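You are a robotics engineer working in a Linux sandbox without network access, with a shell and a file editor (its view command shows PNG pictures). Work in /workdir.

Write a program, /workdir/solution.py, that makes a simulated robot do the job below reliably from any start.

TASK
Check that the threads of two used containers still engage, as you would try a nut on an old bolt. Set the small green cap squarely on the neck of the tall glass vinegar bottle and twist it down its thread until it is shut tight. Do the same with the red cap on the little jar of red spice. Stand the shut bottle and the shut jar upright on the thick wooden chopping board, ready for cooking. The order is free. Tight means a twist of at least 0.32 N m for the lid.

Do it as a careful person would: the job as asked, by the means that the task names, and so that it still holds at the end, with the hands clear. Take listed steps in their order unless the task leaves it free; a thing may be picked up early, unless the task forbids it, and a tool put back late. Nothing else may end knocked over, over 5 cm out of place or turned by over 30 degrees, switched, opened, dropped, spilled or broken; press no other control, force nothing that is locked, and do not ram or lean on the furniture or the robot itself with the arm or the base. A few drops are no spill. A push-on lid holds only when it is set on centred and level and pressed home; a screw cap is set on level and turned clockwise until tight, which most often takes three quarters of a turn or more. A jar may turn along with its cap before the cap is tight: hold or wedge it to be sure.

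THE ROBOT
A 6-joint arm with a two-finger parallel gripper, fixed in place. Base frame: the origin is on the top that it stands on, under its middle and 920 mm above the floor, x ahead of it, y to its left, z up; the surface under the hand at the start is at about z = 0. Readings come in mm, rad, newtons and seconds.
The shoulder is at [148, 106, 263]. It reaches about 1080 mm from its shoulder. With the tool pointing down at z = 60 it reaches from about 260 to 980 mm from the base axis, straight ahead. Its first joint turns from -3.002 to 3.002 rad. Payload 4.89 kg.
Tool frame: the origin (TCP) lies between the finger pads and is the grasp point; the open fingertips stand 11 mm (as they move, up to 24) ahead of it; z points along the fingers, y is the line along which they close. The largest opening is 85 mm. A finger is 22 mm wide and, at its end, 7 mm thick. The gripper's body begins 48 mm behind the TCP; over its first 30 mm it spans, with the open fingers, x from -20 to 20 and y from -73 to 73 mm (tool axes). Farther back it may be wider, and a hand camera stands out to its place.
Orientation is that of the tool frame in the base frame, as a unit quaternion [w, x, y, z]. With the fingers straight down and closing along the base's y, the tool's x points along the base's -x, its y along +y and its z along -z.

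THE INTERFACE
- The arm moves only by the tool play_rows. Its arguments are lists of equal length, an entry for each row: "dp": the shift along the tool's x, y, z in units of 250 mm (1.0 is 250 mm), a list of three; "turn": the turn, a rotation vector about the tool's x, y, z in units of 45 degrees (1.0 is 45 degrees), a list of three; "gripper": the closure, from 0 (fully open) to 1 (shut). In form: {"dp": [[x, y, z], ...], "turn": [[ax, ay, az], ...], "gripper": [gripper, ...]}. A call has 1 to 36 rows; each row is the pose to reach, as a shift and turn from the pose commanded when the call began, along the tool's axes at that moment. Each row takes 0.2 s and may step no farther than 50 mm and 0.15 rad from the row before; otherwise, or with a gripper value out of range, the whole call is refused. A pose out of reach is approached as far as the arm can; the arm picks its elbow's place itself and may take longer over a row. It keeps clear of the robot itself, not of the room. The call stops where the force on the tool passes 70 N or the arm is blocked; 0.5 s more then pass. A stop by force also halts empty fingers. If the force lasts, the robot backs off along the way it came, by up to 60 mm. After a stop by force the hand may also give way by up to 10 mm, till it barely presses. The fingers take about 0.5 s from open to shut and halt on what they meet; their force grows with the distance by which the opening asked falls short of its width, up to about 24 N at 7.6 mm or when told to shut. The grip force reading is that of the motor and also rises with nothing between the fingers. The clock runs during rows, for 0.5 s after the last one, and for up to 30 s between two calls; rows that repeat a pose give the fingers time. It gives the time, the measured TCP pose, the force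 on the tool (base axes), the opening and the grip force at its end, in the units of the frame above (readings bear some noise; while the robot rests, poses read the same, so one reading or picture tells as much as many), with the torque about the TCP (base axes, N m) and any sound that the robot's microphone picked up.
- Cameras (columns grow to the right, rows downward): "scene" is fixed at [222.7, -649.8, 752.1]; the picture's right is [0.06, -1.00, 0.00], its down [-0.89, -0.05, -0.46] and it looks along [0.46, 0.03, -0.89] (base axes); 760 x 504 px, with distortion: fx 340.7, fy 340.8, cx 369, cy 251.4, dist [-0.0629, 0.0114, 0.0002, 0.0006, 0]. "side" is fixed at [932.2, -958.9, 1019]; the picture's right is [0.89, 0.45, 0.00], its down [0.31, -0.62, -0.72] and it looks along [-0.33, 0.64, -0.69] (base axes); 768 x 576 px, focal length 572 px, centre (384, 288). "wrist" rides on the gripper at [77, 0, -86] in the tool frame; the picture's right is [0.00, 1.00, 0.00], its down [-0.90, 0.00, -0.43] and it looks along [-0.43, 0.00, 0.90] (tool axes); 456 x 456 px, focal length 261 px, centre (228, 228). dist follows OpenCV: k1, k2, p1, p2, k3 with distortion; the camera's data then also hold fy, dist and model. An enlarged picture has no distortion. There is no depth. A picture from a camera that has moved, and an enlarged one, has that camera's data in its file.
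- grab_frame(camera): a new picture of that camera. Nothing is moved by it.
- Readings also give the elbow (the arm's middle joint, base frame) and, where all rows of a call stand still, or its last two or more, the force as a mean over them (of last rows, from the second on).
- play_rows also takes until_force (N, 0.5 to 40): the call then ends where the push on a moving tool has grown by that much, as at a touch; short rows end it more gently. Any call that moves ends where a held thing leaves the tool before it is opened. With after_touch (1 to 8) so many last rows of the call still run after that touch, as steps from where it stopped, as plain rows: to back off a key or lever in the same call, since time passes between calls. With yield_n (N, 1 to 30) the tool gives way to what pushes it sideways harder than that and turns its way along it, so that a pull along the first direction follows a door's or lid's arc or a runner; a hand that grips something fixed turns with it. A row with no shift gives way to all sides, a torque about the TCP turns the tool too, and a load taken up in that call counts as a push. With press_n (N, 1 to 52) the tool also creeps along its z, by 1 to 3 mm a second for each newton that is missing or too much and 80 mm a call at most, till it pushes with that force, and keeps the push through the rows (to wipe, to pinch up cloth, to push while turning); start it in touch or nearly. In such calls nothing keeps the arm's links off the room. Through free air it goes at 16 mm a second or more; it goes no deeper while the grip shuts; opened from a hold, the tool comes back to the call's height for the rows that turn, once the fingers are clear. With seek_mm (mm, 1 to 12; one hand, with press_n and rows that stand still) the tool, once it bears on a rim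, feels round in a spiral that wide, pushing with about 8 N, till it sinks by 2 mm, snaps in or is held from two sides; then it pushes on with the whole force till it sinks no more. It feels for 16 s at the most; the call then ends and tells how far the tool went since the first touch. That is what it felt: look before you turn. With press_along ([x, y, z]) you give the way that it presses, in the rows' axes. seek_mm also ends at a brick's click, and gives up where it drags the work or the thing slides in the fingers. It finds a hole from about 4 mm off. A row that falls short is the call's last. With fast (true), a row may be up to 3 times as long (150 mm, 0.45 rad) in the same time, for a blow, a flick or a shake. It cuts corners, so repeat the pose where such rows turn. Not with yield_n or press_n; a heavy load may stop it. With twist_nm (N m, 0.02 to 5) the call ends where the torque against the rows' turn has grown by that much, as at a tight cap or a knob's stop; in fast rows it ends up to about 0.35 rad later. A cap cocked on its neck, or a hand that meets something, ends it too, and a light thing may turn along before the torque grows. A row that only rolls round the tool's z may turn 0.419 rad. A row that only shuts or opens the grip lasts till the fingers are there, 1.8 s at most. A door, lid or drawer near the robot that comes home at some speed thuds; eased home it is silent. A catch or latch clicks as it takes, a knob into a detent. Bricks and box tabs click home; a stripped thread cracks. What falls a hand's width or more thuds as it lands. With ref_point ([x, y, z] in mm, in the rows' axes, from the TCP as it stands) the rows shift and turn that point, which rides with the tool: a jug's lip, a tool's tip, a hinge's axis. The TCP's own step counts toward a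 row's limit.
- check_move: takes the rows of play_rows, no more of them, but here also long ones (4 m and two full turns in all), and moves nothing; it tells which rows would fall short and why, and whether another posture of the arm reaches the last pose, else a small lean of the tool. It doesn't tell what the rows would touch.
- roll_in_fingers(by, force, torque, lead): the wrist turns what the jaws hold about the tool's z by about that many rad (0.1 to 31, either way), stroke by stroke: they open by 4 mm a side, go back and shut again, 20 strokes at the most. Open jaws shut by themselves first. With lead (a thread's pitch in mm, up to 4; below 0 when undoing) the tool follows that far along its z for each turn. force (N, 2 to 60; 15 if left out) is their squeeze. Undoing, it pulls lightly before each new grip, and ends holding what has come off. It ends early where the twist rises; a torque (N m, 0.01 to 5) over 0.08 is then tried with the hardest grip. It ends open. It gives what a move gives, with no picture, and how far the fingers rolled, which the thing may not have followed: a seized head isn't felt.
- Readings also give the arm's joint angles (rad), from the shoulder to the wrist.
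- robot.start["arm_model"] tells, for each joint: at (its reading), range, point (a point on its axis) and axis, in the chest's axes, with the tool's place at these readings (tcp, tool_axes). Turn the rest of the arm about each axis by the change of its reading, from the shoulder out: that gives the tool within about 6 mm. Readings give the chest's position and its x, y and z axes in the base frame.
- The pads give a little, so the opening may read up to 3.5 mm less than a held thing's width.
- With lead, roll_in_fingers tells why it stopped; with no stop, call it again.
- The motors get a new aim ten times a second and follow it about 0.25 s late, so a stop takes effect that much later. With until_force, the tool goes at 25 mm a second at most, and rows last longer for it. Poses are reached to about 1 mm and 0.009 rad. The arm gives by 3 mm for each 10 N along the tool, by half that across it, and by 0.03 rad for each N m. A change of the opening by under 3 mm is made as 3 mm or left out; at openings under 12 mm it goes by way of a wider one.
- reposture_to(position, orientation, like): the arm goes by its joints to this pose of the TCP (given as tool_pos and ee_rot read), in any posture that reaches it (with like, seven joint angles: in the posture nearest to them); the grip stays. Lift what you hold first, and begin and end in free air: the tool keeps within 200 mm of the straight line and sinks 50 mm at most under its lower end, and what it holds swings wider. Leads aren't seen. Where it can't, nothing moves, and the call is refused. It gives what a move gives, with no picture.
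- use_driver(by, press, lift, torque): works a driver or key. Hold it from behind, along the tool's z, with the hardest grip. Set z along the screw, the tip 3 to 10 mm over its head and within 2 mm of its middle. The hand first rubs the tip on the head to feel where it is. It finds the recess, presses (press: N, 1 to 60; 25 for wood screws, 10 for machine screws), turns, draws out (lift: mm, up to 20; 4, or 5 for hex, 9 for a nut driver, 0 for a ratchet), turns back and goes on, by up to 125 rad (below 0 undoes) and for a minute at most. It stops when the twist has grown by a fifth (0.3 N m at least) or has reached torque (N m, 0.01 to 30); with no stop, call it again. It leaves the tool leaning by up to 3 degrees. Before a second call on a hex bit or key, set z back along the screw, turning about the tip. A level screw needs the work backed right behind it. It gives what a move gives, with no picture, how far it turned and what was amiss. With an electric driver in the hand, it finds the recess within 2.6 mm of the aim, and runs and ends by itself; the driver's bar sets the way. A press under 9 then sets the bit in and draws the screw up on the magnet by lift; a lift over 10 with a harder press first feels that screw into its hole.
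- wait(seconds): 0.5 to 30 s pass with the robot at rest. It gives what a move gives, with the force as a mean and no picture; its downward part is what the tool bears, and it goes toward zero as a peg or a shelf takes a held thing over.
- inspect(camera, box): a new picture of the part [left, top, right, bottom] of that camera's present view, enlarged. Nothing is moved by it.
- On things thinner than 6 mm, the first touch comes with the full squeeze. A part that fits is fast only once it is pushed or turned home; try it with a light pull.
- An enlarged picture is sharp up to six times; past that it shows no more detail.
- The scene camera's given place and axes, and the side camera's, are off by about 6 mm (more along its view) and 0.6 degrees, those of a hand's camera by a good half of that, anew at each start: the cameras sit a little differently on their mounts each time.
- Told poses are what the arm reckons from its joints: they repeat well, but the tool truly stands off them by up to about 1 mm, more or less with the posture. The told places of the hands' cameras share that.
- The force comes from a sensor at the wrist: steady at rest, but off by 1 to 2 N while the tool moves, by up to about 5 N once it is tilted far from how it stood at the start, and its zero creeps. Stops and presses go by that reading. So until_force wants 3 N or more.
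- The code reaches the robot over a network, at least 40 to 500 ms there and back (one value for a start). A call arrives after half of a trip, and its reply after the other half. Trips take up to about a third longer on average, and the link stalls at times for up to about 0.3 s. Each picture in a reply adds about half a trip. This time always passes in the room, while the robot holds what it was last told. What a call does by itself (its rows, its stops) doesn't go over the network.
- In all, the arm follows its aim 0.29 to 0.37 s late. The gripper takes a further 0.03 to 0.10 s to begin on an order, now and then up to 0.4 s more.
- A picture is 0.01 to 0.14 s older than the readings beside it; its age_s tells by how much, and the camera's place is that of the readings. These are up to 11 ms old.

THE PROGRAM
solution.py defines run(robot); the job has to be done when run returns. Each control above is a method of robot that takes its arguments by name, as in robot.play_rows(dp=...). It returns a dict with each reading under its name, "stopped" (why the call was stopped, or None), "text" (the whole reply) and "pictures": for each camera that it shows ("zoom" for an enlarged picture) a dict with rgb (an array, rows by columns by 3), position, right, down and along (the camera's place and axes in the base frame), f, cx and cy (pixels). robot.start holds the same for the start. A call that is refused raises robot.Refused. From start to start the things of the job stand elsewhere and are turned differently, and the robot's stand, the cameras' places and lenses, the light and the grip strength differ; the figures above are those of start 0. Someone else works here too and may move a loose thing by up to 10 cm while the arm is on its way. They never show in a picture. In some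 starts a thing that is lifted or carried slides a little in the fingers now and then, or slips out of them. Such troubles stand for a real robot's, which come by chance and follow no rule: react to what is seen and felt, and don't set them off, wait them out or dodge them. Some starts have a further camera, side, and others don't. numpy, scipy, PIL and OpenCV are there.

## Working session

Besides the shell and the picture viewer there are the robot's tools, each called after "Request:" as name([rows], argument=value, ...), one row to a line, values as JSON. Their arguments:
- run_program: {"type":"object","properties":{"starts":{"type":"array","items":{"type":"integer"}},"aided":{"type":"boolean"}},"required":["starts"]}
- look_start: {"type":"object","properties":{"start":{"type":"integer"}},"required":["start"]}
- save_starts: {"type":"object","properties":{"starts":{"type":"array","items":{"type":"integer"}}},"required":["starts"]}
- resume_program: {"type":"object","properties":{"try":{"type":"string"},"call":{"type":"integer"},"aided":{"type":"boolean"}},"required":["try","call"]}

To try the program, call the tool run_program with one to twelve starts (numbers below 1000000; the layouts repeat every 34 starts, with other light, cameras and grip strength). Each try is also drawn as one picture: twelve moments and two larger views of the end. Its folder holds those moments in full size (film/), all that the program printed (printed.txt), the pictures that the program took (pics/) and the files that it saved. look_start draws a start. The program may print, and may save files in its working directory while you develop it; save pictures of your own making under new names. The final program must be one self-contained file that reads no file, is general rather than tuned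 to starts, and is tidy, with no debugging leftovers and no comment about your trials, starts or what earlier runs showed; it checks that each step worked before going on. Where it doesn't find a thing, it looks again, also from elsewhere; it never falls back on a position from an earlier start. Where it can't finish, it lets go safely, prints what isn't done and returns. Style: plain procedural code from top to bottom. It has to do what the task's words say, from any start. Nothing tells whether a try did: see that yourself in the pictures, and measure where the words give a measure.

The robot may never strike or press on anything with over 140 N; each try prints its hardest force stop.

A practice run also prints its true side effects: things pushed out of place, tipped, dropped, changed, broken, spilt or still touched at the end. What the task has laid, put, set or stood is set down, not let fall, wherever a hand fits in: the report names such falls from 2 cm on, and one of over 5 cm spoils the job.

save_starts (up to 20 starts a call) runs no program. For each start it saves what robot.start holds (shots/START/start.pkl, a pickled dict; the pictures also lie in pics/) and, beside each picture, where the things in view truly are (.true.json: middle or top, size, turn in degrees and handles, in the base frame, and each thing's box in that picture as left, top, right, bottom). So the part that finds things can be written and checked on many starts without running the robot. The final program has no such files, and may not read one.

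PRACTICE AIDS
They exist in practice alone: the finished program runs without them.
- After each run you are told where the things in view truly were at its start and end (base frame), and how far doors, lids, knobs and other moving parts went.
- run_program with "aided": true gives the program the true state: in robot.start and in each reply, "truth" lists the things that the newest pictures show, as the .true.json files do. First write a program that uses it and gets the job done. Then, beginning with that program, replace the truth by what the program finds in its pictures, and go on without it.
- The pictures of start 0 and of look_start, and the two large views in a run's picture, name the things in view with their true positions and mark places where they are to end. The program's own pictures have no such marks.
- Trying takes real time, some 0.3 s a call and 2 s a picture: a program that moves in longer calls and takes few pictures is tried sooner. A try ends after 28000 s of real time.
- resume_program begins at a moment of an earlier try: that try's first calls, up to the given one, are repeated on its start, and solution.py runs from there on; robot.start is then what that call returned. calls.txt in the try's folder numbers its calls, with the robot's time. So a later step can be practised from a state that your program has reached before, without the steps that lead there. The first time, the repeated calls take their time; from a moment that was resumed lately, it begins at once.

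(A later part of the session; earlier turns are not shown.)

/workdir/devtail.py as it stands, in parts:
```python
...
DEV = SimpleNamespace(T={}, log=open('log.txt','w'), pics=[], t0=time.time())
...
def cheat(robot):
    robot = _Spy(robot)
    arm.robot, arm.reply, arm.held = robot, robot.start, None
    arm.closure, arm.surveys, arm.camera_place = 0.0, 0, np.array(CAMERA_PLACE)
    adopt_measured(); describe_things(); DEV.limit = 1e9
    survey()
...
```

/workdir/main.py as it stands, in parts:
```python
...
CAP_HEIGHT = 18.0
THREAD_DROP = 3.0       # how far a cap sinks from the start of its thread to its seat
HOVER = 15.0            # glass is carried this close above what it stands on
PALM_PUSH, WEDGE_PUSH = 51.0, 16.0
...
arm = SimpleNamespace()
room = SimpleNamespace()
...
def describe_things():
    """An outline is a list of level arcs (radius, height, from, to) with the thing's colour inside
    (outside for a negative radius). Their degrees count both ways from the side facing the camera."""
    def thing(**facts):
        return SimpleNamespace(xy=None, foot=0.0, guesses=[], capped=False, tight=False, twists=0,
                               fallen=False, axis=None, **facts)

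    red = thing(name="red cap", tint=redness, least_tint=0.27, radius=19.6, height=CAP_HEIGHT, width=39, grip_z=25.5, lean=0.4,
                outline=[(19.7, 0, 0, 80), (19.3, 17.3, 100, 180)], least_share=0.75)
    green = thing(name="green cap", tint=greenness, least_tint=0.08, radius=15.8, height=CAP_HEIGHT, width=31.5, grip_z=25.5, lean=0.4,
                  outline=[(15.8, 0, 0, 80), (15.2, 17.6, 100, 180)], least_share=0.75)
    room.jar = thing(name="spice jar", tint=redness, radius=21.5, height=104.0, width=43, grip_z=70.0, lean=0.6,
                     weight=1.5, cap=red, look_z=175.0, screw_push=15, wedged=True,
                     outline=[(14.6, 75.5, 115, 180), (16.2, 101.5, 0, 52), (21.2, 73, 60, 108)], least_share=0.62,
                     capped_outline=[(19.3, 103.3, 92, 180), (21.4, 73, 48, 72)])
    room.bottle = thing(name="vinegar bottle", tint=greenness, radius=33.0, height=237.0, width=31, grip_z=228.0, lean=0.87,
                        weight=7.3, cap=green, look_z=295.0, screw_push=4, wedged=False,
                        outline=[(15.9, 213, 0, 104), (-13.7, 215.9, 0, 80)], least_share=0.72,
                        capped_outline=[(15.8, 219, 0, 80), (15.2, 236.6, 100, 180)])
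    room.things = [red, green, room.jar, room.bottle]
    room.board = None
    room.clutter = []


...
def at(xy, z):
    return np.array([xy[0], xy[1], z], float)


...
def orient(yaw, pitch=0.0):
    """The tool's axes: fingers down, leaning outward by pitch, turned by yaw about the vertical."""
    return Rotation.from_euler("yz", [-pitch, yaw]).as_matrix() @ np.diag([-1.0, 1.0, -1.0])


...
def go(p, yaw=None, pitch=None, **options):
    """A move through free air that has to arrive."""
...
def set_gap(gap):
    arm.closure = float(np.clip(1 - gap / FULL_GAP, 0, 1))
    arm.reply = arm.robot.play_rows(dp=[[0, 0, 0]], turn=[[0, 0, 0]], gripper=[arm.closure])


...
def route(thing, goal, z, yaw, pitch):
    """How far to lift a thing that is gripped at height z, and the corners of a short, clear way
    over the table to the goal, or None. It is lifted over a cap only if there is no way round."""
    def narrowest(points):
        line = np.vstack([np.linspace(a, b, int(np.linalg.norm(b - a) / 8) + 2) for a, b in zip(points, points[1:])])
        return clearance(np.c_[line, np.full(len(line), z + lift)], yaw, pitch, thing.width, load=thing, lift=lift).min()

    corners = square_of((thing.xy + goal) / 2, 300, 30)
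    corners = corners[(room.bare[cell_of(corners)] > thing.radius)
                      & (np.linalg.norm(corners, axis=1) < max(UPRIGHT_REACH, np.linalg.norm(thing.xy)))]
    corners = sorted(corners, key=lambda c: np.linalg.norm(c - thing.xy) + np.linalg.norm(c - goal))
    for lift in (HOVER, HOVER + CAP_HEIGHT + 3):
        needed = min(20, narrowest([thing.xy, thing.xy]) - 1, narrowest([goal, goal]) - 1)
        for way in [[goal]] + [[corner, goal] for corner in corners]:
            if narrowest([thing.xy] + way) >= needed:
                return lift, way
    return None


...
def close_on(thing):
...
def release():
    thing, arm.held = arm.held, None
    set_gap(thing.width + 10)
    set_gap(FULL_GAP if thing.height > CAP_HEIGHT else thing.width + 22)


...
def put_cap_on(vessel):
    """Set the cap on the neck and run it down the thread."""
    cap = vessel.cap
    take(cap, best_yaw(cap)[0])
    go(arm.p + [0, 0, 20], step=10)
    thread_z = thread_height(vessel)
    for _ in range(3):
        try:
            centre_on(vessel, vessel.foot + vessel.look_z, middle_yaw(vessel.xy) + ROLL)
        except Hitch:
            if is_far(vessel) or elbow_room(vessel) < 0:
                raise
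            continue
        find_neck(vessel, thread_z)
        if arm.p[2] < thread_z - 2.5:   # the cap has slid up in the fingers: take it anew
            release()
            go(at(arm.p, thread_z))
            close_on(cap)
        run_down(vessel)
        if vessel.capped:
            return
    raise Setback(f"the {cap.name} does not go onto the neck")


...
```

```bash
cd /workdir && ./lg 39 . 170 | sed -n '/take_leaning/,/fetch/p' | head -22; cat > solution.py <<'EOF'
import numpy as np
def show(tag, r):
    print(tag, r['time_s'], r['tool_pos'], 'gap', r['finger_gap'], 'F', r['ft_force'], 'M', r['moment'], [(t['centre'], t['tilt'], t['yaw']) for t in r.get('truth', []) if t['name'] in ('lid', 'spice jar') and abs(t['centre'][0] - 500) < 60])
def run(robot):
    z = [[0, 0, 0]]
    g = 1 - 44 / 85
    show('open', robot.play_rows(dp=z, turn=z, gripper=[g]))
    show('up', robot.play_rows(dp=[[0,0,-4.8/250]], turn=z, gripper=[g]))
    show('shut', robot.play_rows(dp=z, turn=z, gripper=[1]))
    show('press', robot.play_rows(dp=z*4, turn=z*4, gripper=[1]*4, press_n=15))
    for k in range(2):
        show('turn', robot.play_rows(dp=z*17, turn=[[0, 0, 0.15*(i+1)/(np.pi/4)] for i in range(17)], gripper=[1]*17, press_n=15))
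    show('up', robot.play_rows(dp=[[0,0,-4/250]], turn=z, gripper=[1]))
    for g in (49, 61, 85):
        show('open%d' % g, robot.play_rows(dp=z, turn=z, gripper=[1 - g / 85]))
EOF
```

```text
 594 166 take_leaning vineg [1063. 47.8] e[-1. -0.2]
 594 166 route (15, [([850., 70.])])
 608 171 hangs_free False p [1016.4 51.3 235.5] dF [0.9 -3.9 12.3] M [-0.64, -0.29, -0.01] true [1041, 48, 119] t11 c
 620 174 hangs_free True p [974. 56.6 245.4] dF [0.2 -0.3 -7.3] M [0.1, 0.28, 0.05] true [1000, 57, 129] t11 c
 624 175 hangs_free True p [931.4 60.6 245.3] dF [0.9 -0.3 -7.4] M [0.09, 0.32, 0.06] true [957, 61, 129] t11 ca
 628 176 hangs_free True p [888.9 65.7 245.4] dF [0.1 0. -7.3] M [0.07, 0.32, 0.03] true [915, 66, 128] t11 ca
 632 177 hangs_free True p [846.5 69.7 245.2] dF [0.1 -0.4 -6.8] M [0.11, 0.32, 0.07] true [872, 70, 129] t11 ca
 637 178 feel True [846.5 70. 235.3] F [0.9, 0.2, -5.2]
 644 180 release vin [896, 70, 117] t0
 644 180 fetch true [896, 70, 117] t0 cap [780, -50, 9] t0 turned 50 t=295
 962 250 take_leaning vineg [896. 70.3] e[-0. 0.3]
 962 250 route (15, [([830., 70.])])
 972 252 hangs_free True p [859.5 69.5 232.3] dF [0.5 0.4 -7.9] M [0.06, 0.08, 0.03] true [863, 70, 132] t0 cap
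 976 253 hangs_free True p [826.5 69.3 231.9] dF [0.6 -0.3 -8.1] M [0.14, 0.08, 0.09] true [830, 70, 131] t0 cap
 982 254 feel True [826.7 69.3 216.8] F [-0.2, -0.3, -5.9]
 993 256 release vin [830, 70, 117] t0
 993 256 fetch true [830, 70, 117] t0 cap [770, -50, 9] t0 turned 73 t=421
```

Request:
resume_program(try="030_start43", call=51, aided=true)

```text
start 43: the program ran to its end; ended at 102 s after 10 calls; force stops 0; side effects: none; picture: runs/035_start43/film.png
truly, at the start (base frame, mm): vinegar bottle middle [708.0, -61.0, 117.0], turned 69.0 degrees; spice jar middle [497.0, 81.0, 50.0], turned 126.0 degrees; chopping board middle [422.0, -410.0, 20.0], turned 180.0 degrees; peeled potato middle [569.0, -290.0, 63.0], turned -161.0 degrees; glass water bowl middle [432.0, -410.0, 83.0], turned -180.0 degrees; lid middle [530.0, -50.0, 9.0], turned 180.0 degrees
truly, at the end (base frame, mm): vinegar bottle middle [708.0, -61.0, 117.0], turned 69.0 degrees; spice jar middle [492.0, 74.0, 50.0], turned -13.0 degrees; chopping board middle [422.0, -410.0, 20.0], turned 180.0 degrees; lid middle [492.0, 74.0, 96.0], turned -13.0 degrees; lid middle [780.0, -50.0, 9.0], turned 180.0 degrees; peeled potato middle [569.0, -290.0, 63.0], turned -161.0 degrees
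open 85.2 [497.6, 79.8, 109.7] gap 43.9 F [0.3, 0.5, -0.1] M [-0.04, 0.01, 0.01] [([499.0, 86.0, 51.0], 5, 125.0), ([498.0, 82.0, 98.0], 5, -80.0)]
up 86.2 [497.1, 79.6, 114.4] gap 43.9 F [0.2, 0.4, 0.1] M [-0.03, 0.03, -0.01] [([499.0, 88.0, 52.0], 7, 125.0), ([497.0, 83.0, 99.0], 7, -80.0)]
shut 87.3 [497.1, 79.7, 114.5] gap 40.8 F [-0.1, 0.5, 0.5] M [-0.07, 0.03, 0.01] [([498.0, 87.0, 52.0], 8, 125.0), ([496.0, 81.0, 99.0], 8, -80.0)]
press 89.0 [498.2, 79.8, 114.2] gap 40.4 F [0.6, 0.7, 12.8] M [0.03, -0.03, 0.0] [([499.0, 87.0, 52.0], 8, 125.0), ([498.0, 81.0, 99.0], 8, -80.0)]
turn 93.2 [498.5, 79.8, 111.1] gap 39.1 F [-0.1, 1.8, 16.0] M [0.11, 0.06, 0.06] [([505.0, 82.0, 51.0], 6, 73.0), ([500.0, 81.0, 97.0], 6, 133.0)]
turn 97.3 [498.3, 79.7, 110.2] gap 38.9 F [0.9, -1.5, 15.2] M [-0.06, -0.17, 0.08] [([496.0, 77.0, 51.0], 5, -12.0), ([498.0, 80.0, 97.0], 5, -13.0)]
up 98.3 [498.0, 79.8, 110.3] gap 38.9 F [2.4, -1.2, 4.8] M [-0.09, -0.29, 0.01] [([495.0, 77.0, 51.0], 5, -13.0), ([498.0, 80.0, 97.0], 5, -13.0)]
open49 100.0 [497.8, 79.9, 110.3] gap 49.2 F [0.1, 0.1, -0.2] M [-0.01, -0.01, 0.01] [([492.0, 74.0, 50.0], 0, -13.0), ([492.0, 74.0, 96.0], 0, -13.0)]
open61 101.2 [497.8, 79.9, 110.3] gap 61.2 F [0.0, -0.2, -0.1] M [0.01, -0.02, 0.01] [([492.0, 74.0, 50.0], 0, -13.0), ([492.0, 74.0, 96.0], 0, -13.0)]
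open85 102.4 [497.8, 79.9, 110.3] gap 85.2 F [0.1, -0.1, 0.0] M [0.01, -0.01, 0.01] [([492.0, 74.0, 50.0], 0, -13.0), ([492.0, 74.0, 96.0], 0, -13.0)]
```

```bash
cd /workdir && for d in runs/0{2[3-9],30}_start*; do [ -f $d/log.txt ] || continue; python - $d <<'EOF'
import re,sys
d=sys.argv[1]; held=None; out=[]; prev=None
for l in open(d+'/log.txt'):
    if ' close_on ' in l and 'SETB' not in l:
        held=l.split(' close_on ')[1][:7]; prev=None; gap=re.search(r'gap ([\d.]+)',l)[1]
    m=re.search(r'hangs_free (\w+) p \[ *([-\d.]+) +([-\d.]+) +([-\d.]+) *\].*M (\[.*?\]) true \[([-\d.]+), ([-\d.]+), ([-\d.]+)\] t(\d+)',l)
    if m:
        off=(round(float(m[6])-float(m[2])),round(float(m[7])-float(m[3])),round(float(m[8])-float(m[4])))
        if int(m[9])>=3 and prev is None: prev=1; out.append('%s gap %s t%s off %s free=%s'%(held,gap,m[9],off,m[1]))
if out: print(d[5:],' | '.join(out))
EOF
done
```

```text
026_start4 spice j gap 42.0 t3 off (1, 0, -34) free=True
026_start9 spice j gap 41.6 t4 off (2, 1, -34) free=True
028_start6 spice j gap 42.1 t5 off (11, 2, -34) free=False
030_start39 vinegar gap 26.4 t11 off (25, -3, -116) free=False
```

```bash
cd /workdir && python - <<'EOF'
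import re,glob
n=0
for d in sorted(glob.glob('runs/0[23]*_start*')):
    try: lines=open(d+'/log.txt').read().split('\n')
    except: continue
    held=None; out=[]
    for l in lines:
        if ' close_on ' in l and 'SETB' not in l:
            held=l.split(' close_on ')[1][:5]
            m=re.search(r'gap ([\d.]+).* p \[ *([-\d.]+) +([-\d.]+) +([-\d.]+) *\] true \[([-\d.]+), ([-\d.]+), ([-\d.]+)\]',l)
            if not m: base=None; continue
            gap=m[1]; base=[float(m[5+i])-float(m[2+i]) for i in range(3)]; done=False; k=0; n+=held in('spice','vineg')
        m=re.search(r'hangs_free (\w+) p \[ *([-\d.]+) +([-\d.]+) +([-\d.]+) *\].*M (\[.*?\]) true \[([-\d.]+), ([-\d.]+), ([-\d.]+)\] t(\d+)',l)
        if m and base and not done:
            k+=1
            off=[round(float(m[6+i])-float(m[2+i])-base[i]) for i in range(3)]
            if max(map(abs,off))>=4: done=True; out.append('%s g%s leg%d t%s %s free=%s'%(held,gap,k,m[9],off,m[1]))
    if out: print(d[5:],' | '.join(out))
print(n)
EOF
```

```text
020_start10 vineg g26.0 leg1 t1 [5, -1, -18] free=False
020_start22 spice g42.3 leg1 t2 [0, 0, -14] free=True
026_start12 spice g42.8 leg1 t2 [2, 0, -16] free=False
026_start29 spice g42.4 leg1 t0 [0, 0, -12] free=True
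026_start4 spice g42.0 leg1 t3 [0, 0, -14] free=True | vineg g26.0 leg3 t0 [-1, 1, -5] free=True
026_start9 spice g41.6 leg1 t4 [0, 0, -14] free=True
028_start10 vineg g26.0 leg5 t1 [0, 0, -8] free=True
028_start17 spice g41.7 leg1 t1 [0, 1, -16] free=True
028_start6 spice g42.1 leg2 t5 [12, 2, -14] free=False | spice g41.8 leg1 t2 [1, 0, -15] free=True
028_start8 vineg g26.0 leg6 t0 [0, 1, -6] free=True
030_start39 vineg g26.4 leg1 t11 [20, -4, -16] free=False
272
```

```bash
cd /workdir && python - <<'EOF'
s=open('main.py').read()
def rep(a,b):
    global s
    assert s.count(a)==1,(s.count(a),a)
    s=s.replace(a,b)
rep('''        if arm.p[2] < thread_z - 2.5:   # the cap has slid up in the fingers: take it anew
            release()
            go(at(arm.p, thread_z))
            close_on(cap)
''','''        if arm.p[2] < thread_z - vessel.slack:   # the cap has slid up, and the fingertips would meet the glass
            set_gap(cap.width + 5)
            go(at(arm.p, thread_z))
            set_gap(0)
''')
rep('screw_push=15, wedged=True','screw_push=15, slack=10, wedged=True')
rep('screw_push=4, wedged=False','screw_push=4, slack=4, wedged=False')
rep('HOVER = 15.0 ','HOVER = 19.0 ')
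rep('(HOVER, HOVER + CAP_HEIGHT + 3)','(HOVER, HOVER + CAP_HEIGHT)')
open('main.py','w').write(s)
EOF
cp main.py solution.py; python -c "import solution"; python -m pyflakes main.py 2>/dev/null | head
```

```text
(no output)
```

Request:
run_program(starts=[100,101,102,103,104,105,106,107,108,109,110,111])

```text
start 100: the program ran to its end; ended at 376 s after 242 calls; force stops 0; side effects: none; picture: runs/036_start100/film.png
truly, at the start (base frame, mm): vinegar bottle middle [755.0, 40.0, 117.0], turned -102.0 degrees; spice jar middle [547.0, -58.0, 50.0], turned -90.0 degrees; chopping board middle [372.0, -460.0, 20.0], turned 180.0 degrees; lid middle [480.0, -100.0, 9.0], turned 180.0 degrees
truly, at the end (base frame, mm): vinegar bottle middle [305.0, -302.0, 157.0], turned -169.0 degrees; spice jar middle [415.0, -288.0, 90.0], turned 158.0 degrees; chopping board middle [372.0, -460.0, 20.0], turned -180.0 degrees; lid middle [305.0, -302.0, 268.0], turned -37.0 degrees; lid middle [415.0, -288.0, 135.0], turned -50.0 degrees; peeled potato middle [519.0, -341.0, 63.0], turned -161.0 degrees; glass water bowl middle [382.0, -461.0, 83.0], turned -180.0 degrees
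The spice jar is shut tight and stands on the board.
The vinegar bottle is shut tight and stands on the board.

start 101: the program ran to its end; ended at 442 s after 292 calls; force stops 0; side effects: none; picture: runs/036_start101/film.png
truly, at the start (base frame, mm): vinegar bottle middle [1071.0, -11.0, 117.0], turned 150.0 degrees; spice jar middle [565.0, 28.0, 50.0], turned -5.0 degrees; chopping board middle [372.0, -460.0, 20.0], turned 180.0 degrees; peeled potato middle [519.0, -340.0, 63.0], turned -161.0 degrees
truly, at the end (base frame, mm): vinegar bottle middle [306.0, -302.0, 157.0], turned 92.0 degrees; spice jar middle [414.0, -289.0, 90.0], turned -142.0 degrees; chopping board middle [371.0, -462.0, 20.0], turned -180.0 degrees; lid middle [306.0, -302.0, 268.0], turned 11.0 degrees; lid middle [414.0, -289.0, 135.0], turned -71.0 degrees; peeled potato middle [518.0, -342.0, 63.0], turned -162.0 degrees; glass water bowl middle [381.0, -462.0, 83.0], turned -180.0 degrees
The spice jar is shut tight and stands on the board.
The vinegar bottle is shut tight and stands on the board.

start 102: the program ran to its end; ended at 403 s after 272 calls; force stops 0; side effects: none; picture: runs/036_start102/film.png
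truly, at the start (base frame, mm): vinegar bottle middle [1021.0, 5.0, 117.0], turned 128.0 degrees; spice jar middle [573.0, -82.0, 50.0], turned 140.0 degrees; chopping board middle [322.0, -460.0, 20.0], turned 180.0 degrees
truly, at the end (base frame, mm): vinegar bottle middle [271.0, -302.0, 157.0], turned 68.0 degrees; spice jar middle [361.0, -290.0, 90.0], turned 13.0 degrees; chopping board middle [321.0, -461.0, 20.0], turned -180.0 degrees; lid middle [271.0, -302.0, 268.0], turned 11.0 degrees; lid middle [361.0, -290.0, 135.0], turned -120.0 degrees; peeled potato middle [468.0, -342.0, 63.0], turned -161.0 degrees; glass water bowl middle [331.0, -461.0, 83.0], turned -180.0 degrees
The spice jar is shut tight and stands on the board.
The vinegar bottle is shut tight and stands on the board.

start 103: the program ran to its end; ended at 412 s after 278 calls; force stops 0; side effects: none; picture: runs/036_start103/film.png
truly, at the start (base frame, mm): vinegar bottle middle [896.0, -61.0, 117.0], turned -171.0 degrees; spice jar middle [667.0, 4.0, 50.0], turned 143.0 degrees; chopping board middle [422.0, -460.0, 20.0], turned 180.0 degrees; peeled potato middle [569.0, -340.0, 63.0], turned -161.0 degrees; lid middle [530.0, -100.0, 9.0], turned 180.0 degrees; glass water bowl middle [432.0, -460.0, 83.0], turned 180.0 degrees
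truly, at the end (base frame, mm): vinegar bottle middle [353.0, -304.0, 157.0], turned 127.0 degrees; spice jar middle [453.0, -291.0, 90.0], turned -25.0 degrees; chopping board middle [421.0, -464.0, 20.0], turned -180.0 degrees; lid middle [353.0, -304.0, 268.0], turned -11.0 degrees; lid middle [453.0, -291.0, 135.0], turned -94.0 degrees; peeled potato middle [567.0, -344.0, 63.0], turned -161.0 degrees; glass water bowl middle [431.0, -463.0, 83.0], turned -180.0 degrees
truly, parts that move: cloth drawer slides from 0 (shut) to 350 (open) mm: 0 at the start, 0 to 0 on the way, 0 at the end
The spice jar is shut tight and stands on the board.
The vinegar bottle is shut tight and stands on the board.

start 104: the program ran to its end; ended at 491 s after 274 calls; force stops 0; side effects: none; picture: runs/036_start104/film.png
truly, at the start (base frame, mm): vinegar bottle middle [960.0, 85.0, 117.0], turned -79.0 degrees; spice jar middle [675.0, 52.0, 50.0], turned 156.0 degrees; chopping board middle [422.0, -410.0, 20.0], turned 180.0 degrees
truly, at the end (base frame, mm): vinegar bottle middle [350.0, -252.0, 157.0], turned -138.0 degrees; spice jar middle [459.0, -237.0, 90.0], turned 15.0 degrees; chopping board middle [421.0, -412.0, 20.0], turned -180.0 degrees; lid middle [350.0, -252.0, 268.0], turned -88.0 degrees; lid middle [459.0, -237.0, 135.0], turned -72.0 degrees; peeled potato middle [570.0, -294.0, 63.0], turned -161.0 degrees; glass water bowl middle [431.0, -412.0, 83.0], turned -180.0 degrees
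The spice jar is shut tight and stands on the board.
The vinegar bottle is shut tight and stands on the board.

start 105: the program ran to its end; ended at 416 s after 278 calls; force stops 0; side effects: none; picture: runs/036_start105/film.png
truly, at the start (base frame, mm): vinegar bottle middle [922.0, -94.0, 117.0], turned 154.0 degrees; spice jar middle [425.0, -10.0, 50.0], turned -149.0 degrees; chopping board middle [372.0, -460.0, 20.0], turned 180.0 degrees; glass water bowl middle [382.0, -460.0, 83.0], turned -180.0 degrees; potato middle [45.0, -448.0, 88.0], turned -85.0 degrees; peeled potato middle [519.0, -340.0, 63.0], turned -161.0 degrees; potato middle [34.0, -375.0, 72.0], turned 136.0 degrees
truly, at the end (base frame, mm): vinegar bottle middle [296.0, -299.0, 157.0], turned 96.0 degrees; spice jar middle [406.0, -288.0, 90.0], turned 68.0 degrees; chopping board middle [371.0, -463.0, 20.0], turned -180.0 degrees; lid middle [296.0, -299.0, 268.0], turned 6.0 degrees; lid middle [406.0, -288.0, 135.0], turned -168.0 degrees; peeled potato middle [519.0, -345.0, 63.0], turned -161.0 degrees; glass water bowl middle [381.0, -463.0, 83.0], turned -180.0 degrees
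truly, parts that move: cloth drawer slides from 0 (shut) to 350 (open) mm: 0 at the start, 0 to 0 on the way, 0 at the end
The spice jar is shut tight and stands on the board.
The vinegar bottle is shut tight and stands on the board.

start 106: the program ran to its end; ended at 433 s after 275 calls; force stops 0; side effects: none; picture: runs/036_start106/film.png
truly, at the start (base frame, mm): vinegar bottle middle [965.0, 111.0, 117.0], turned 167.0 degrees; spice jar middle [882.0, -39.0, 50.0], turned 92.0 degrees; chopping board middle [472.0, -410.0, 20.0], turned 180.0 degrees; glass water bowl middle [482.0, -410.0, 83.0], turned -180.0 degrees; potato middle [145.0, -398.0, 88.0], turned -85.0 degrees
truly, at the end (base frame, mm): vinegar bottle middle [407.0, -253.0, 157.0], turned 107.0 degrees; spice jar middle [507.0, -238.0, 90.0], turned -47.0 degrees; chopping board middle [471.0, -412.0, 20.0], turned -180.0 degrees; lid middle [407.0, -253.0, 268.0], turned 7.0 degrees; lid middle [507.0, -238.0, 135.0], turned -73.0 degrees; peeled potato middle [620.0, -294.0, 63.0], turned -161.0 degrees; glass water bowl middle [481.0, -412.0, 83.0], turned -180.0 degrees
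truly, parts that move: cloth drawer slides from 0 (shut) to 350 (open) mm: 0 at the start, 0 to 0 on the way, 0 at the end
The spice jar is shut tight and stands on the board.
The vinegar bottle is shut tight and stands on the board.

start 107: the program ran to its end; ended at 435 s after 286 calls; force stops 0; side effects: none; picture: runs/036_start107/film.png
truly, at the start (base frame, mm): vinegar bottle middle [1064.0, 48.0, 117.0], turned -124.0 degrees; spice jar middle [515.0, 127.0, 50.0], turned 37.0 degrees; chopping board middle [422.0, -410.0, 20.0], turned 180.0 degrees; glass water bowl middle [432.0, -410.0, 83.0], turned -180.0 degrees; peeled potato middle [569.0, -290.0, 63.0], turned -161.0 degrees; potato middle [95.0, -398.0, 88.0], turned -85.0 degrees; potato middle [84.0, -325.0, 72.0], turned 136.0 degrees
truly, at the end (base frame, mm): vinegar bottle middle [356.0, -253.0, 157.0], turned 166.0 degrees; spice jar middle [466.0, -239.0, 90.0], turned -105.0 degrees; chopping board middle [421.0, -412.0, 20.0], turned -180.0 degrees; lid middle [356.0, -253.0, 268.0], turned -14.0 degrees; lid middle [466.0, -239.0, 135.0], turned -64.0 degrees; peeled potato middle [570.0, -295.0, 63.0], turned -161.0 degrees; glass water bowl middle [431.0, -412.0, 83.0], turned -180.0 degrees
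The spice jar is shut tight and stands on the board.
The vinegar bottle is shut tight and stands on the board.

start 108: the program ran to its end; ended at 476 s after 270 calls; force stops 0; side effects: none; picture: runs/036_start108/film.png
truly, at the start (base frame, mm): vinegar bottle middle [1058.0, -44.0, 117.0], turned -76.0 degrees; spice jar middle [636.0, -157.0, 50.0], turned 154.0 degrees; chopping board middle [422.0, -460.0, 20.0], turned 180.0 degrees
truly, at the end (base frame, mm): vinegar bottle middle [352.0, -303.0, 157.0], turned -139.0 degrees; spice jar middle [463.0, -290.0, 90.0], turned 38.0 degrees; chopping board middle [422.0, -460.0, 20.0], turned -180.0 degrees; lid middle [352.0, -303.0, 268.0], turned -13.0 degrees; lid middle [463.0, -290.0, 135.0], turned -79.0 degrees; peeled potato middle [568.0, -341.0, 63.0], turned -161.0 degrees; glass water bowl middle [432.0, -461.0, 83.0], turned -180.0 degrees
The spice jar is shut tight and stands on the board.
The vinegar bottle is shut tight and stands on the board.

start 109: the program ran to its end; ended at 498 s after 306 calls; force stops 0; side effects: none; picture: runs/036_start109/film.png
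truly, at the start (base frame, mm): vinegar bottle middle [940.0, -45.0, 117.0], turned -65.0 degrees; spice jar middle [824.0, -2.0, 50.0], turned 133.0 degrees; chopping board middle [422.0, -460.0, 20.0], turned 180.0 degrees; lid middle [530.0, -100.0, 9.0], turned 180.0 degrees; peeled potato middle [569.0, -340.0, 63.0], turned -161.0 degrees; lid middle [780.0, -100.0, 9.0], turned 180.0 degrees
truly, at the end (base frame, mm): vinegar bottle middle [348.0, -302.0, 157.0], turned -132.0 degrees; spice jar middle [460.0, -289.0, 90.0], turned -46.0 degrees; chopping board middle [421.0, -463.0, 20.0], turned -180.0 degrees; lid middle [348.0, -302.0, 268.0], turned -19.0 degrees; lid middle [460.0, -289.0, 135.0], turned -107.0 degrees; peeled potato middle [567.0, -343.0, 63.0], turned -161.0 degrees; glass water bowl middle [431.0, -463.0, 83.0], turned -180.0 degrees
The spice jar is shut tight and stands on the board.
The vinegar bottle is shut tight and stands on the board.

start 110: the program ran to its end; ended at 550 s after 296 calls; force stops 0; side effects: none; picture: runs/036_start110/film.png
truly, at the start (base frame, mm): vinegar bottle middle [1085.0, -131.0, 117.0], turned 64.0 degrees; spice jar middle [693.0, -9.0, 50.0], turned 120.0 degrees; chopping board middle [422.0, -460.0, 20.0], turned 180.0 degrees; peeled potato middle [569.0, -340.0, 63.0], turned -161.0 degrees; lid middle [530.0, -100.0, 9.0], turned 180.0 degrees; glass water bowl middle [432.0, -460.0, 83.0], turned -180.0 degrees
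truly, at the end (base frame, mm): vinegar bottle middle [355.0, -301.0, 157.0], turned 1.0 degrees; spice jar middle [456.0, -289.0, 90.0], turned -16.0 degrees; chopping board middle [422.0, -461.0, 20.0], turned -180.0 degrees; lid middle [355.0, -301.0, 268.0], turned -11.0 degrees; lid middle [456.0, -289.0, 135.0], turned -62.0 degrees; peeled potato middle [568.0, -341.0, 63.0], turned -161.0 degrees; glass water bowl middle [432.0, -461.0, 83.0], turned -180.0 degrees
The spice jar is shut tight and stands on the board.
The vinegar bottle is shut tight and stands on the board.

start 111: the program ran to its end; ended at 603 s after 359 calls; force stops 0; side effects: none; picture: runs/036_start111/film.png
truly, at the start (base frame, mm): vinegar bottle middle [708.0, -61.0, 117.0], turned 69.0 degrees; spice jar middle [497.0, 81.0, 50.0], turned 126.0 degrees; chopping board middle [422.0, -410.0, 20.0], turned 180.0 degrees; lid middle [530.0, -50.0, 9.0], turned 180.0 degrees; lid middle [780.0, -50.0, 9.0], turned 180.0 degrees
truly, at the end (base frame, mm): vinegar bottle middle [588.0, -51.0, 117.0], turned 74.0 degrees; spice jar middle [446.0, -240.0, 90.0], turned -19.0 degrees; chopping board middle [421.0, -413.0, 20.0], turned -180.0 degrees; lid middle [446.0, -240.0, 135.0], turned -138.0 degrees; peeled potato middle [569.0, -295.0, 63.0], turned -161.0 degrees; glass water bowl middle [431.0, -413.0, 83.0], turned -180.0 degrees
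Trying again: the green cap slipped out of the fingers
Trying again: a move fell short (out of reach)
Trying again: a move fell short (out of reach)
Trying again: a move fell short (out of reach)
Trying again: a move fell short (out of reach)
Trying again: a move fell short (out of reach)
Trying again: a move fell short (out of reach)
Trying again: a move fell short (out of reach)
The spice jar is shut tight and stands on the board.
The vinegar bottle is NOT known to be shut tight and does NOT stand on the board.
```

View /workdir/runs/036_start111/film.png

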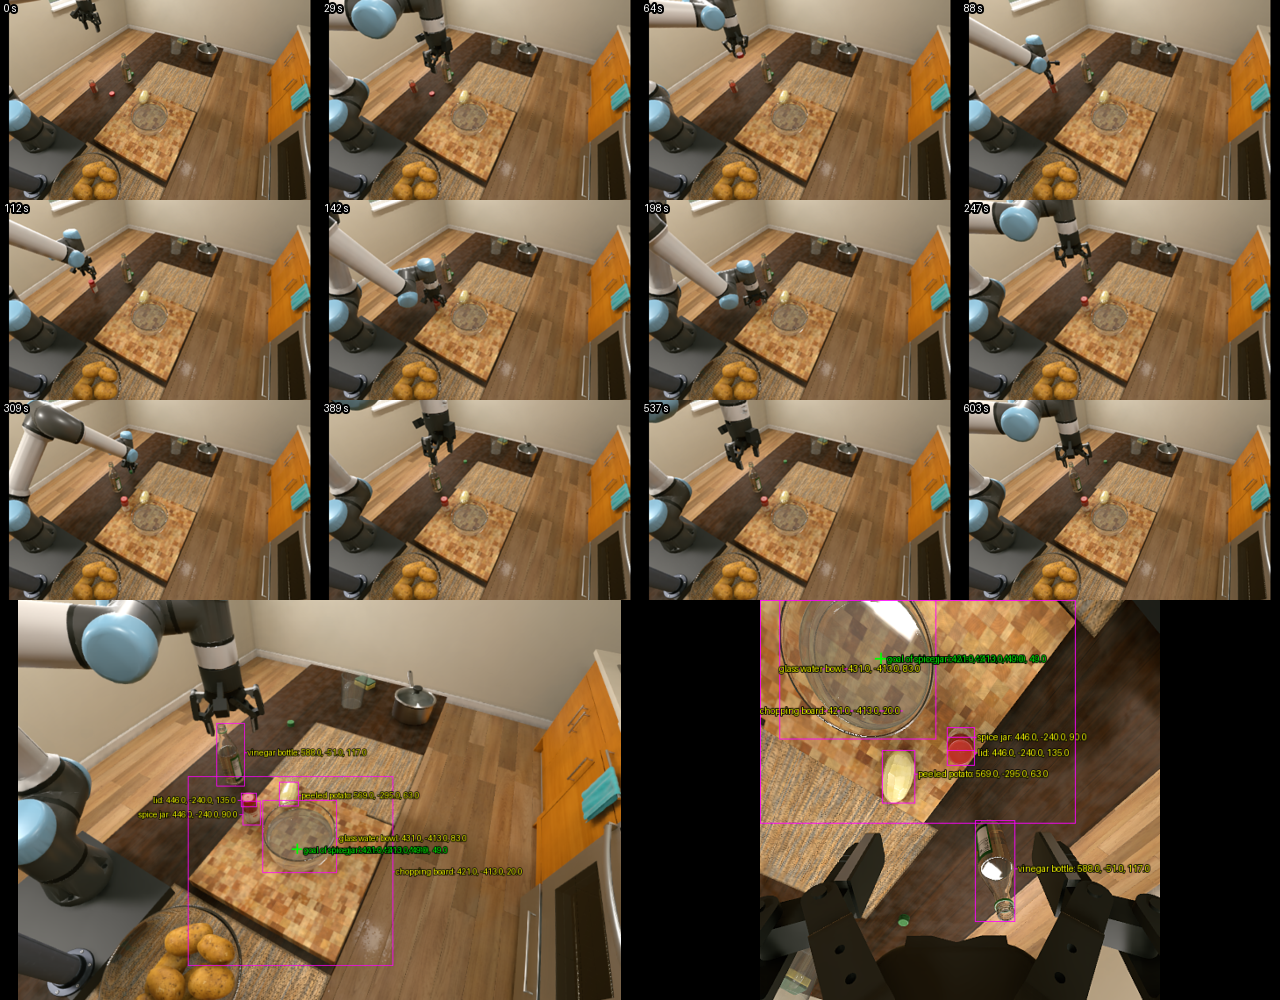

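```bash
cd /workdir; cat runs/036_start111/printed.txt | head; grep -v 'play_rows$' runs/036_start111/calls.txt | sed -n '25,70p' | tr '\n' ';' | cut -c1-1800; ls runs/036_start111/pics | grep png | tr '\n' ' ' | cut -c1-1500
```

```text
Trying again: the green cap slipped out of the fingers
Trying again: a move fell short (out of reach)
Trying again: a move fell short (out of reach)
Trying again: a move fell short (out of reach)
Trying again: a move fell short (out of reach)
Trying again: a move fell short (out of reach)
Trying again: a move fell short (out of reach)
Trying again: a move fell short (out of reach)
The spice jar is shut tight and stands on the board.
The vinegar bottle is NOT known to be shut tight and does NOT stand on the board.
146 247.2 s inspect;149 251.8 s inspect;154 258.6 s inspect;170 288.0 s inspect;172 291.1 s inspect;177 297.7 s inspect;190 317.9 s grab_frame;192 321.4 s grab_frame;194 324.2 s grab_frame;196 326.9 s grab_frame;198 329.5 s grab_frame;200 331.9 s grab_frame;202 334.6 s grab_frame;204 339.9 s grab_frame;206 343.7 s inspect;211 353.5 s grab_frame;213 356.9 s grab_frame;216 361.0 s grab_frame;218 363.7 s grab_frame;220 366.3 s grab_frame;222 368.7 s grab_frame;224 371.5 s grab_frame;226 377.0 s grab_frame;228 380.9 s inspect;233 390.5 s grab_frame;235 393.9 s grab_frame;238 398.0 s grab_frame;240 400.6 s grab_frame;242 403.2 s grab_frame;245 406.9 s grab_frame;247 409.6 s grab_frame;249 415.2 s grab_frame;251 419.0 s inspect;255 427.2 s grab_frame;258 432.0 s grab_frame;260 435.0 s grab_frame;262 437.6 s grab_frame;264 440.3 s grab_frame;266 442.8 s grab_frame;268 445.4 s grab_frame;270 450.9 s grab_frame;273 456.1 s inspect;278 465.7 s grab_frame;280 469.2 s grab_frame;282 472.1 s grab_frame;284 474.7 s grab_frame;
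000_scene.png 000_side.png 000_wrist.png 003_wrist.png 006_wrist.png 008_wrist.png 011_wrist.png 013_wrist.png 016_wrist.png 018_wrist.png 021_wrist.png 024_zoom.png 029_zoom.png 031_zoom.png 038_zoom.png 048_zoom.png 051_zoom.png 057_zoom.png 082_zoom.png 107_zoom.png 154_zoom.png 160_zoom.png 177_zoom.png 181_zoom.png 186_zoom.png 204_zoom.png 206_zoom.png 212_zoom.png 226_wrist.png 228_wrist.png 230_wrist.png 233_wrist.png 235_wrist.png 237_wrist.png 239_wrist.png 241_wrist.png 243_zoom.png 249_wrist.png 251_wrist.png 254_wrist.png 256_wrist.png 259_wrist.png 261_wrist.png 263_wrist.png 265_wrist.png 267_zoom.png 273_wrist.png 275_wrist.png 278_wrist.png 280_wrist.png 282_wrist.png 285_wrist.png 287_wrist.png 290_wrist.png 292_zoom.png 296_wrist.png 300_wrist.png 302_wrist.png 304_wrist.png 306_wrist.png 308_wrist.png 310_wrist.png 312_wrist.png 316_zoom.png 321_wrist.png 323_wrist.png 325_wrist.png 327_wrist.png 329_wrist.png 333_wrist.png 335_wrist.png 337_wrist.png 339_zoom.png 344_wrist.png 347_wrist.png 349_wrist.png 351_wrist.png 353_wrist.png 355_wrist.png 357_wrist.png 359_wrist.png 361_zoom.png 366_wrist.png 369_wrist.png 371_wrist.png 373_wrist.png 375_wrist.png 377_wrist.png 379_wrist.png 381_wrist.png 383_zoom.png 389_wrist.png 391_wrist.png 393_wrist.png 395_wrist.png 397_wrist.png 400_wrist.png 402_wrist.png 405_wrist.png 407_zoom.png 
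```

```bash
cd /workdir && cat main.py devtail.py > solution.py && cat >> solution.py <<'EOF'

def run(robot):
    cheat(robot)
    for n, t in DEV.T.items(): print(n, t['centre'], t['tilt'], t['yaw'])
    print([(t.name, t.xy) for t in room.things])
    for r in (950, 1000, 1050, 1100, 1150, 1200):
        out = []
        for pitch in (0.2, 0.4, 0.6, 0.8, 1.0, 1.2):
            p = np.array([r, -80, 28.]); fr = orient(-0.08, pitch)
            rep = arm.robot.check_move(dp=[(arm.axes.T @ (p - arm.p) / 250).tolist()], turn=[(Rotation.from_matrix(arm.axes.T @ fr).as_rotvec() / (np.pi / 4)).tolist()], gripper=[0])
            out.append(rep['text'][:40].replace('\n', ' '))
        print(r, out)
EOF
sed -n 176,190p runs/036_start111/calls.txt
```

```text
176 297.5 s play_rows
177 297.7 s inspect
178 299.3 s play_rows
179 300.6 s play_rows
180 301.8 s play_rows
181 303.1 s play_rows
182 305.1 s play_rows
183 306.3 s play_rows
184 307.6 s play_rows
185 308.9 s play_rows
186 311.4 s play_rows
187 313.1 s play_rows
188 314.2 s play_rows
189 317.6 s play_rows
190 317.9 s grab_frame
```

Request:
resume_program(try="036_start111", call=189, aided=true)

```text
start 111: the program ran to its end; ended at 351 s after 52 calls; force stops 0; side effects: none; picture: runs/037_start111/film.png
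truly, at the start (base frame, mm): vinegar bottle middle [708.0, -61.0, 117.0], turned 69.0 degrees; spice jar middle [497.0, 81.0, 50.0], turned 126.0 degrees; chopping board middle [422.0, -410.0, 20.0], turned 180.0 degrees; lid middle [530.0, -50.0, 9.0], turned 180.0 degrees; lid middle [780.0, -50.0, 9.0], turned 180.0 degrees
truly, at the end (base frame, mm): vinegar bottle middle [588.0, -51.0, 117.0], turned 74.0 degrees; spice jar middle [446.0, -240.0, 90.0], turned -19.0 degrees; chopping board middle [421.0, -413.0, 20.0], turned -180.0 degrees
vinegar bottle [588.0, -51.0, 117.0] 0 74.0
spice jar [446.0, -240.0, 90.0] 0 -19.0
chopping board [421.0, -413.0, 20.0] 0 -180.0
red cap [446.0, -240.0, 135.0] 0 -138.0
glass water bowl [431.0, -413.0, 83.0] 0 -180.0
peeled potato [569.0, -295.0, 63.0] 18 -161.0
[('red cap', array([ 453., -246.])), ('green cap', array([975., -60.])), ('spice jar', None), ('vinegar bottle', array([588., -51.]))]
950 ['every row is in reach', 'every row is in reach', 'every row is in reach', 'every row is in reach', 'every row is in reach', 'every row is in reach']
1000 ['every row is in reach', 'every row is in reach', 'every row is in reach', 'every row is in reach', 'every row is in reach', 'every row is in reach']
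1050 ['would fall short: row 1 (row 1: joint 3 ', 'every row is in reach', 'every row is in reach', 'every row is in reach', 'every row is in reach', 'every row is in reach']
1100 ['would fall short: row 1 (row 1: joint 3 ', 'would fall short: row 1 (row 1: joint 3 ', 'every row is in reach', 'every row is in reach', 'every row is in reach', 'every row is in reach']
1150 ['would fall short: row 1 (row 1: joint 3 ', 'would fall short: row 1 (row 1: joint 3 ', 'would fall short: row 1 (row 1: joint 3 ', 'would fall short: row 1 (row 1: joint 3 ', 'would fall short: row 1 (row 1: joint 3 ', 'would fall short: row 1 (row 1: joint 3 ']
1200 ['would fall short: row 1 (row 1: joint 3 ', 'would fall short: row 1 (row 1: joint 3 ', 'would fall short: row 1 (row 1: joint 3 ', 'would fall short: row 1 (row 1: joint 3 ', 'would fall short: row 1 (row 1: joint 3 ', 'would fall short: row 1 (row 1: joint 3 ']
```

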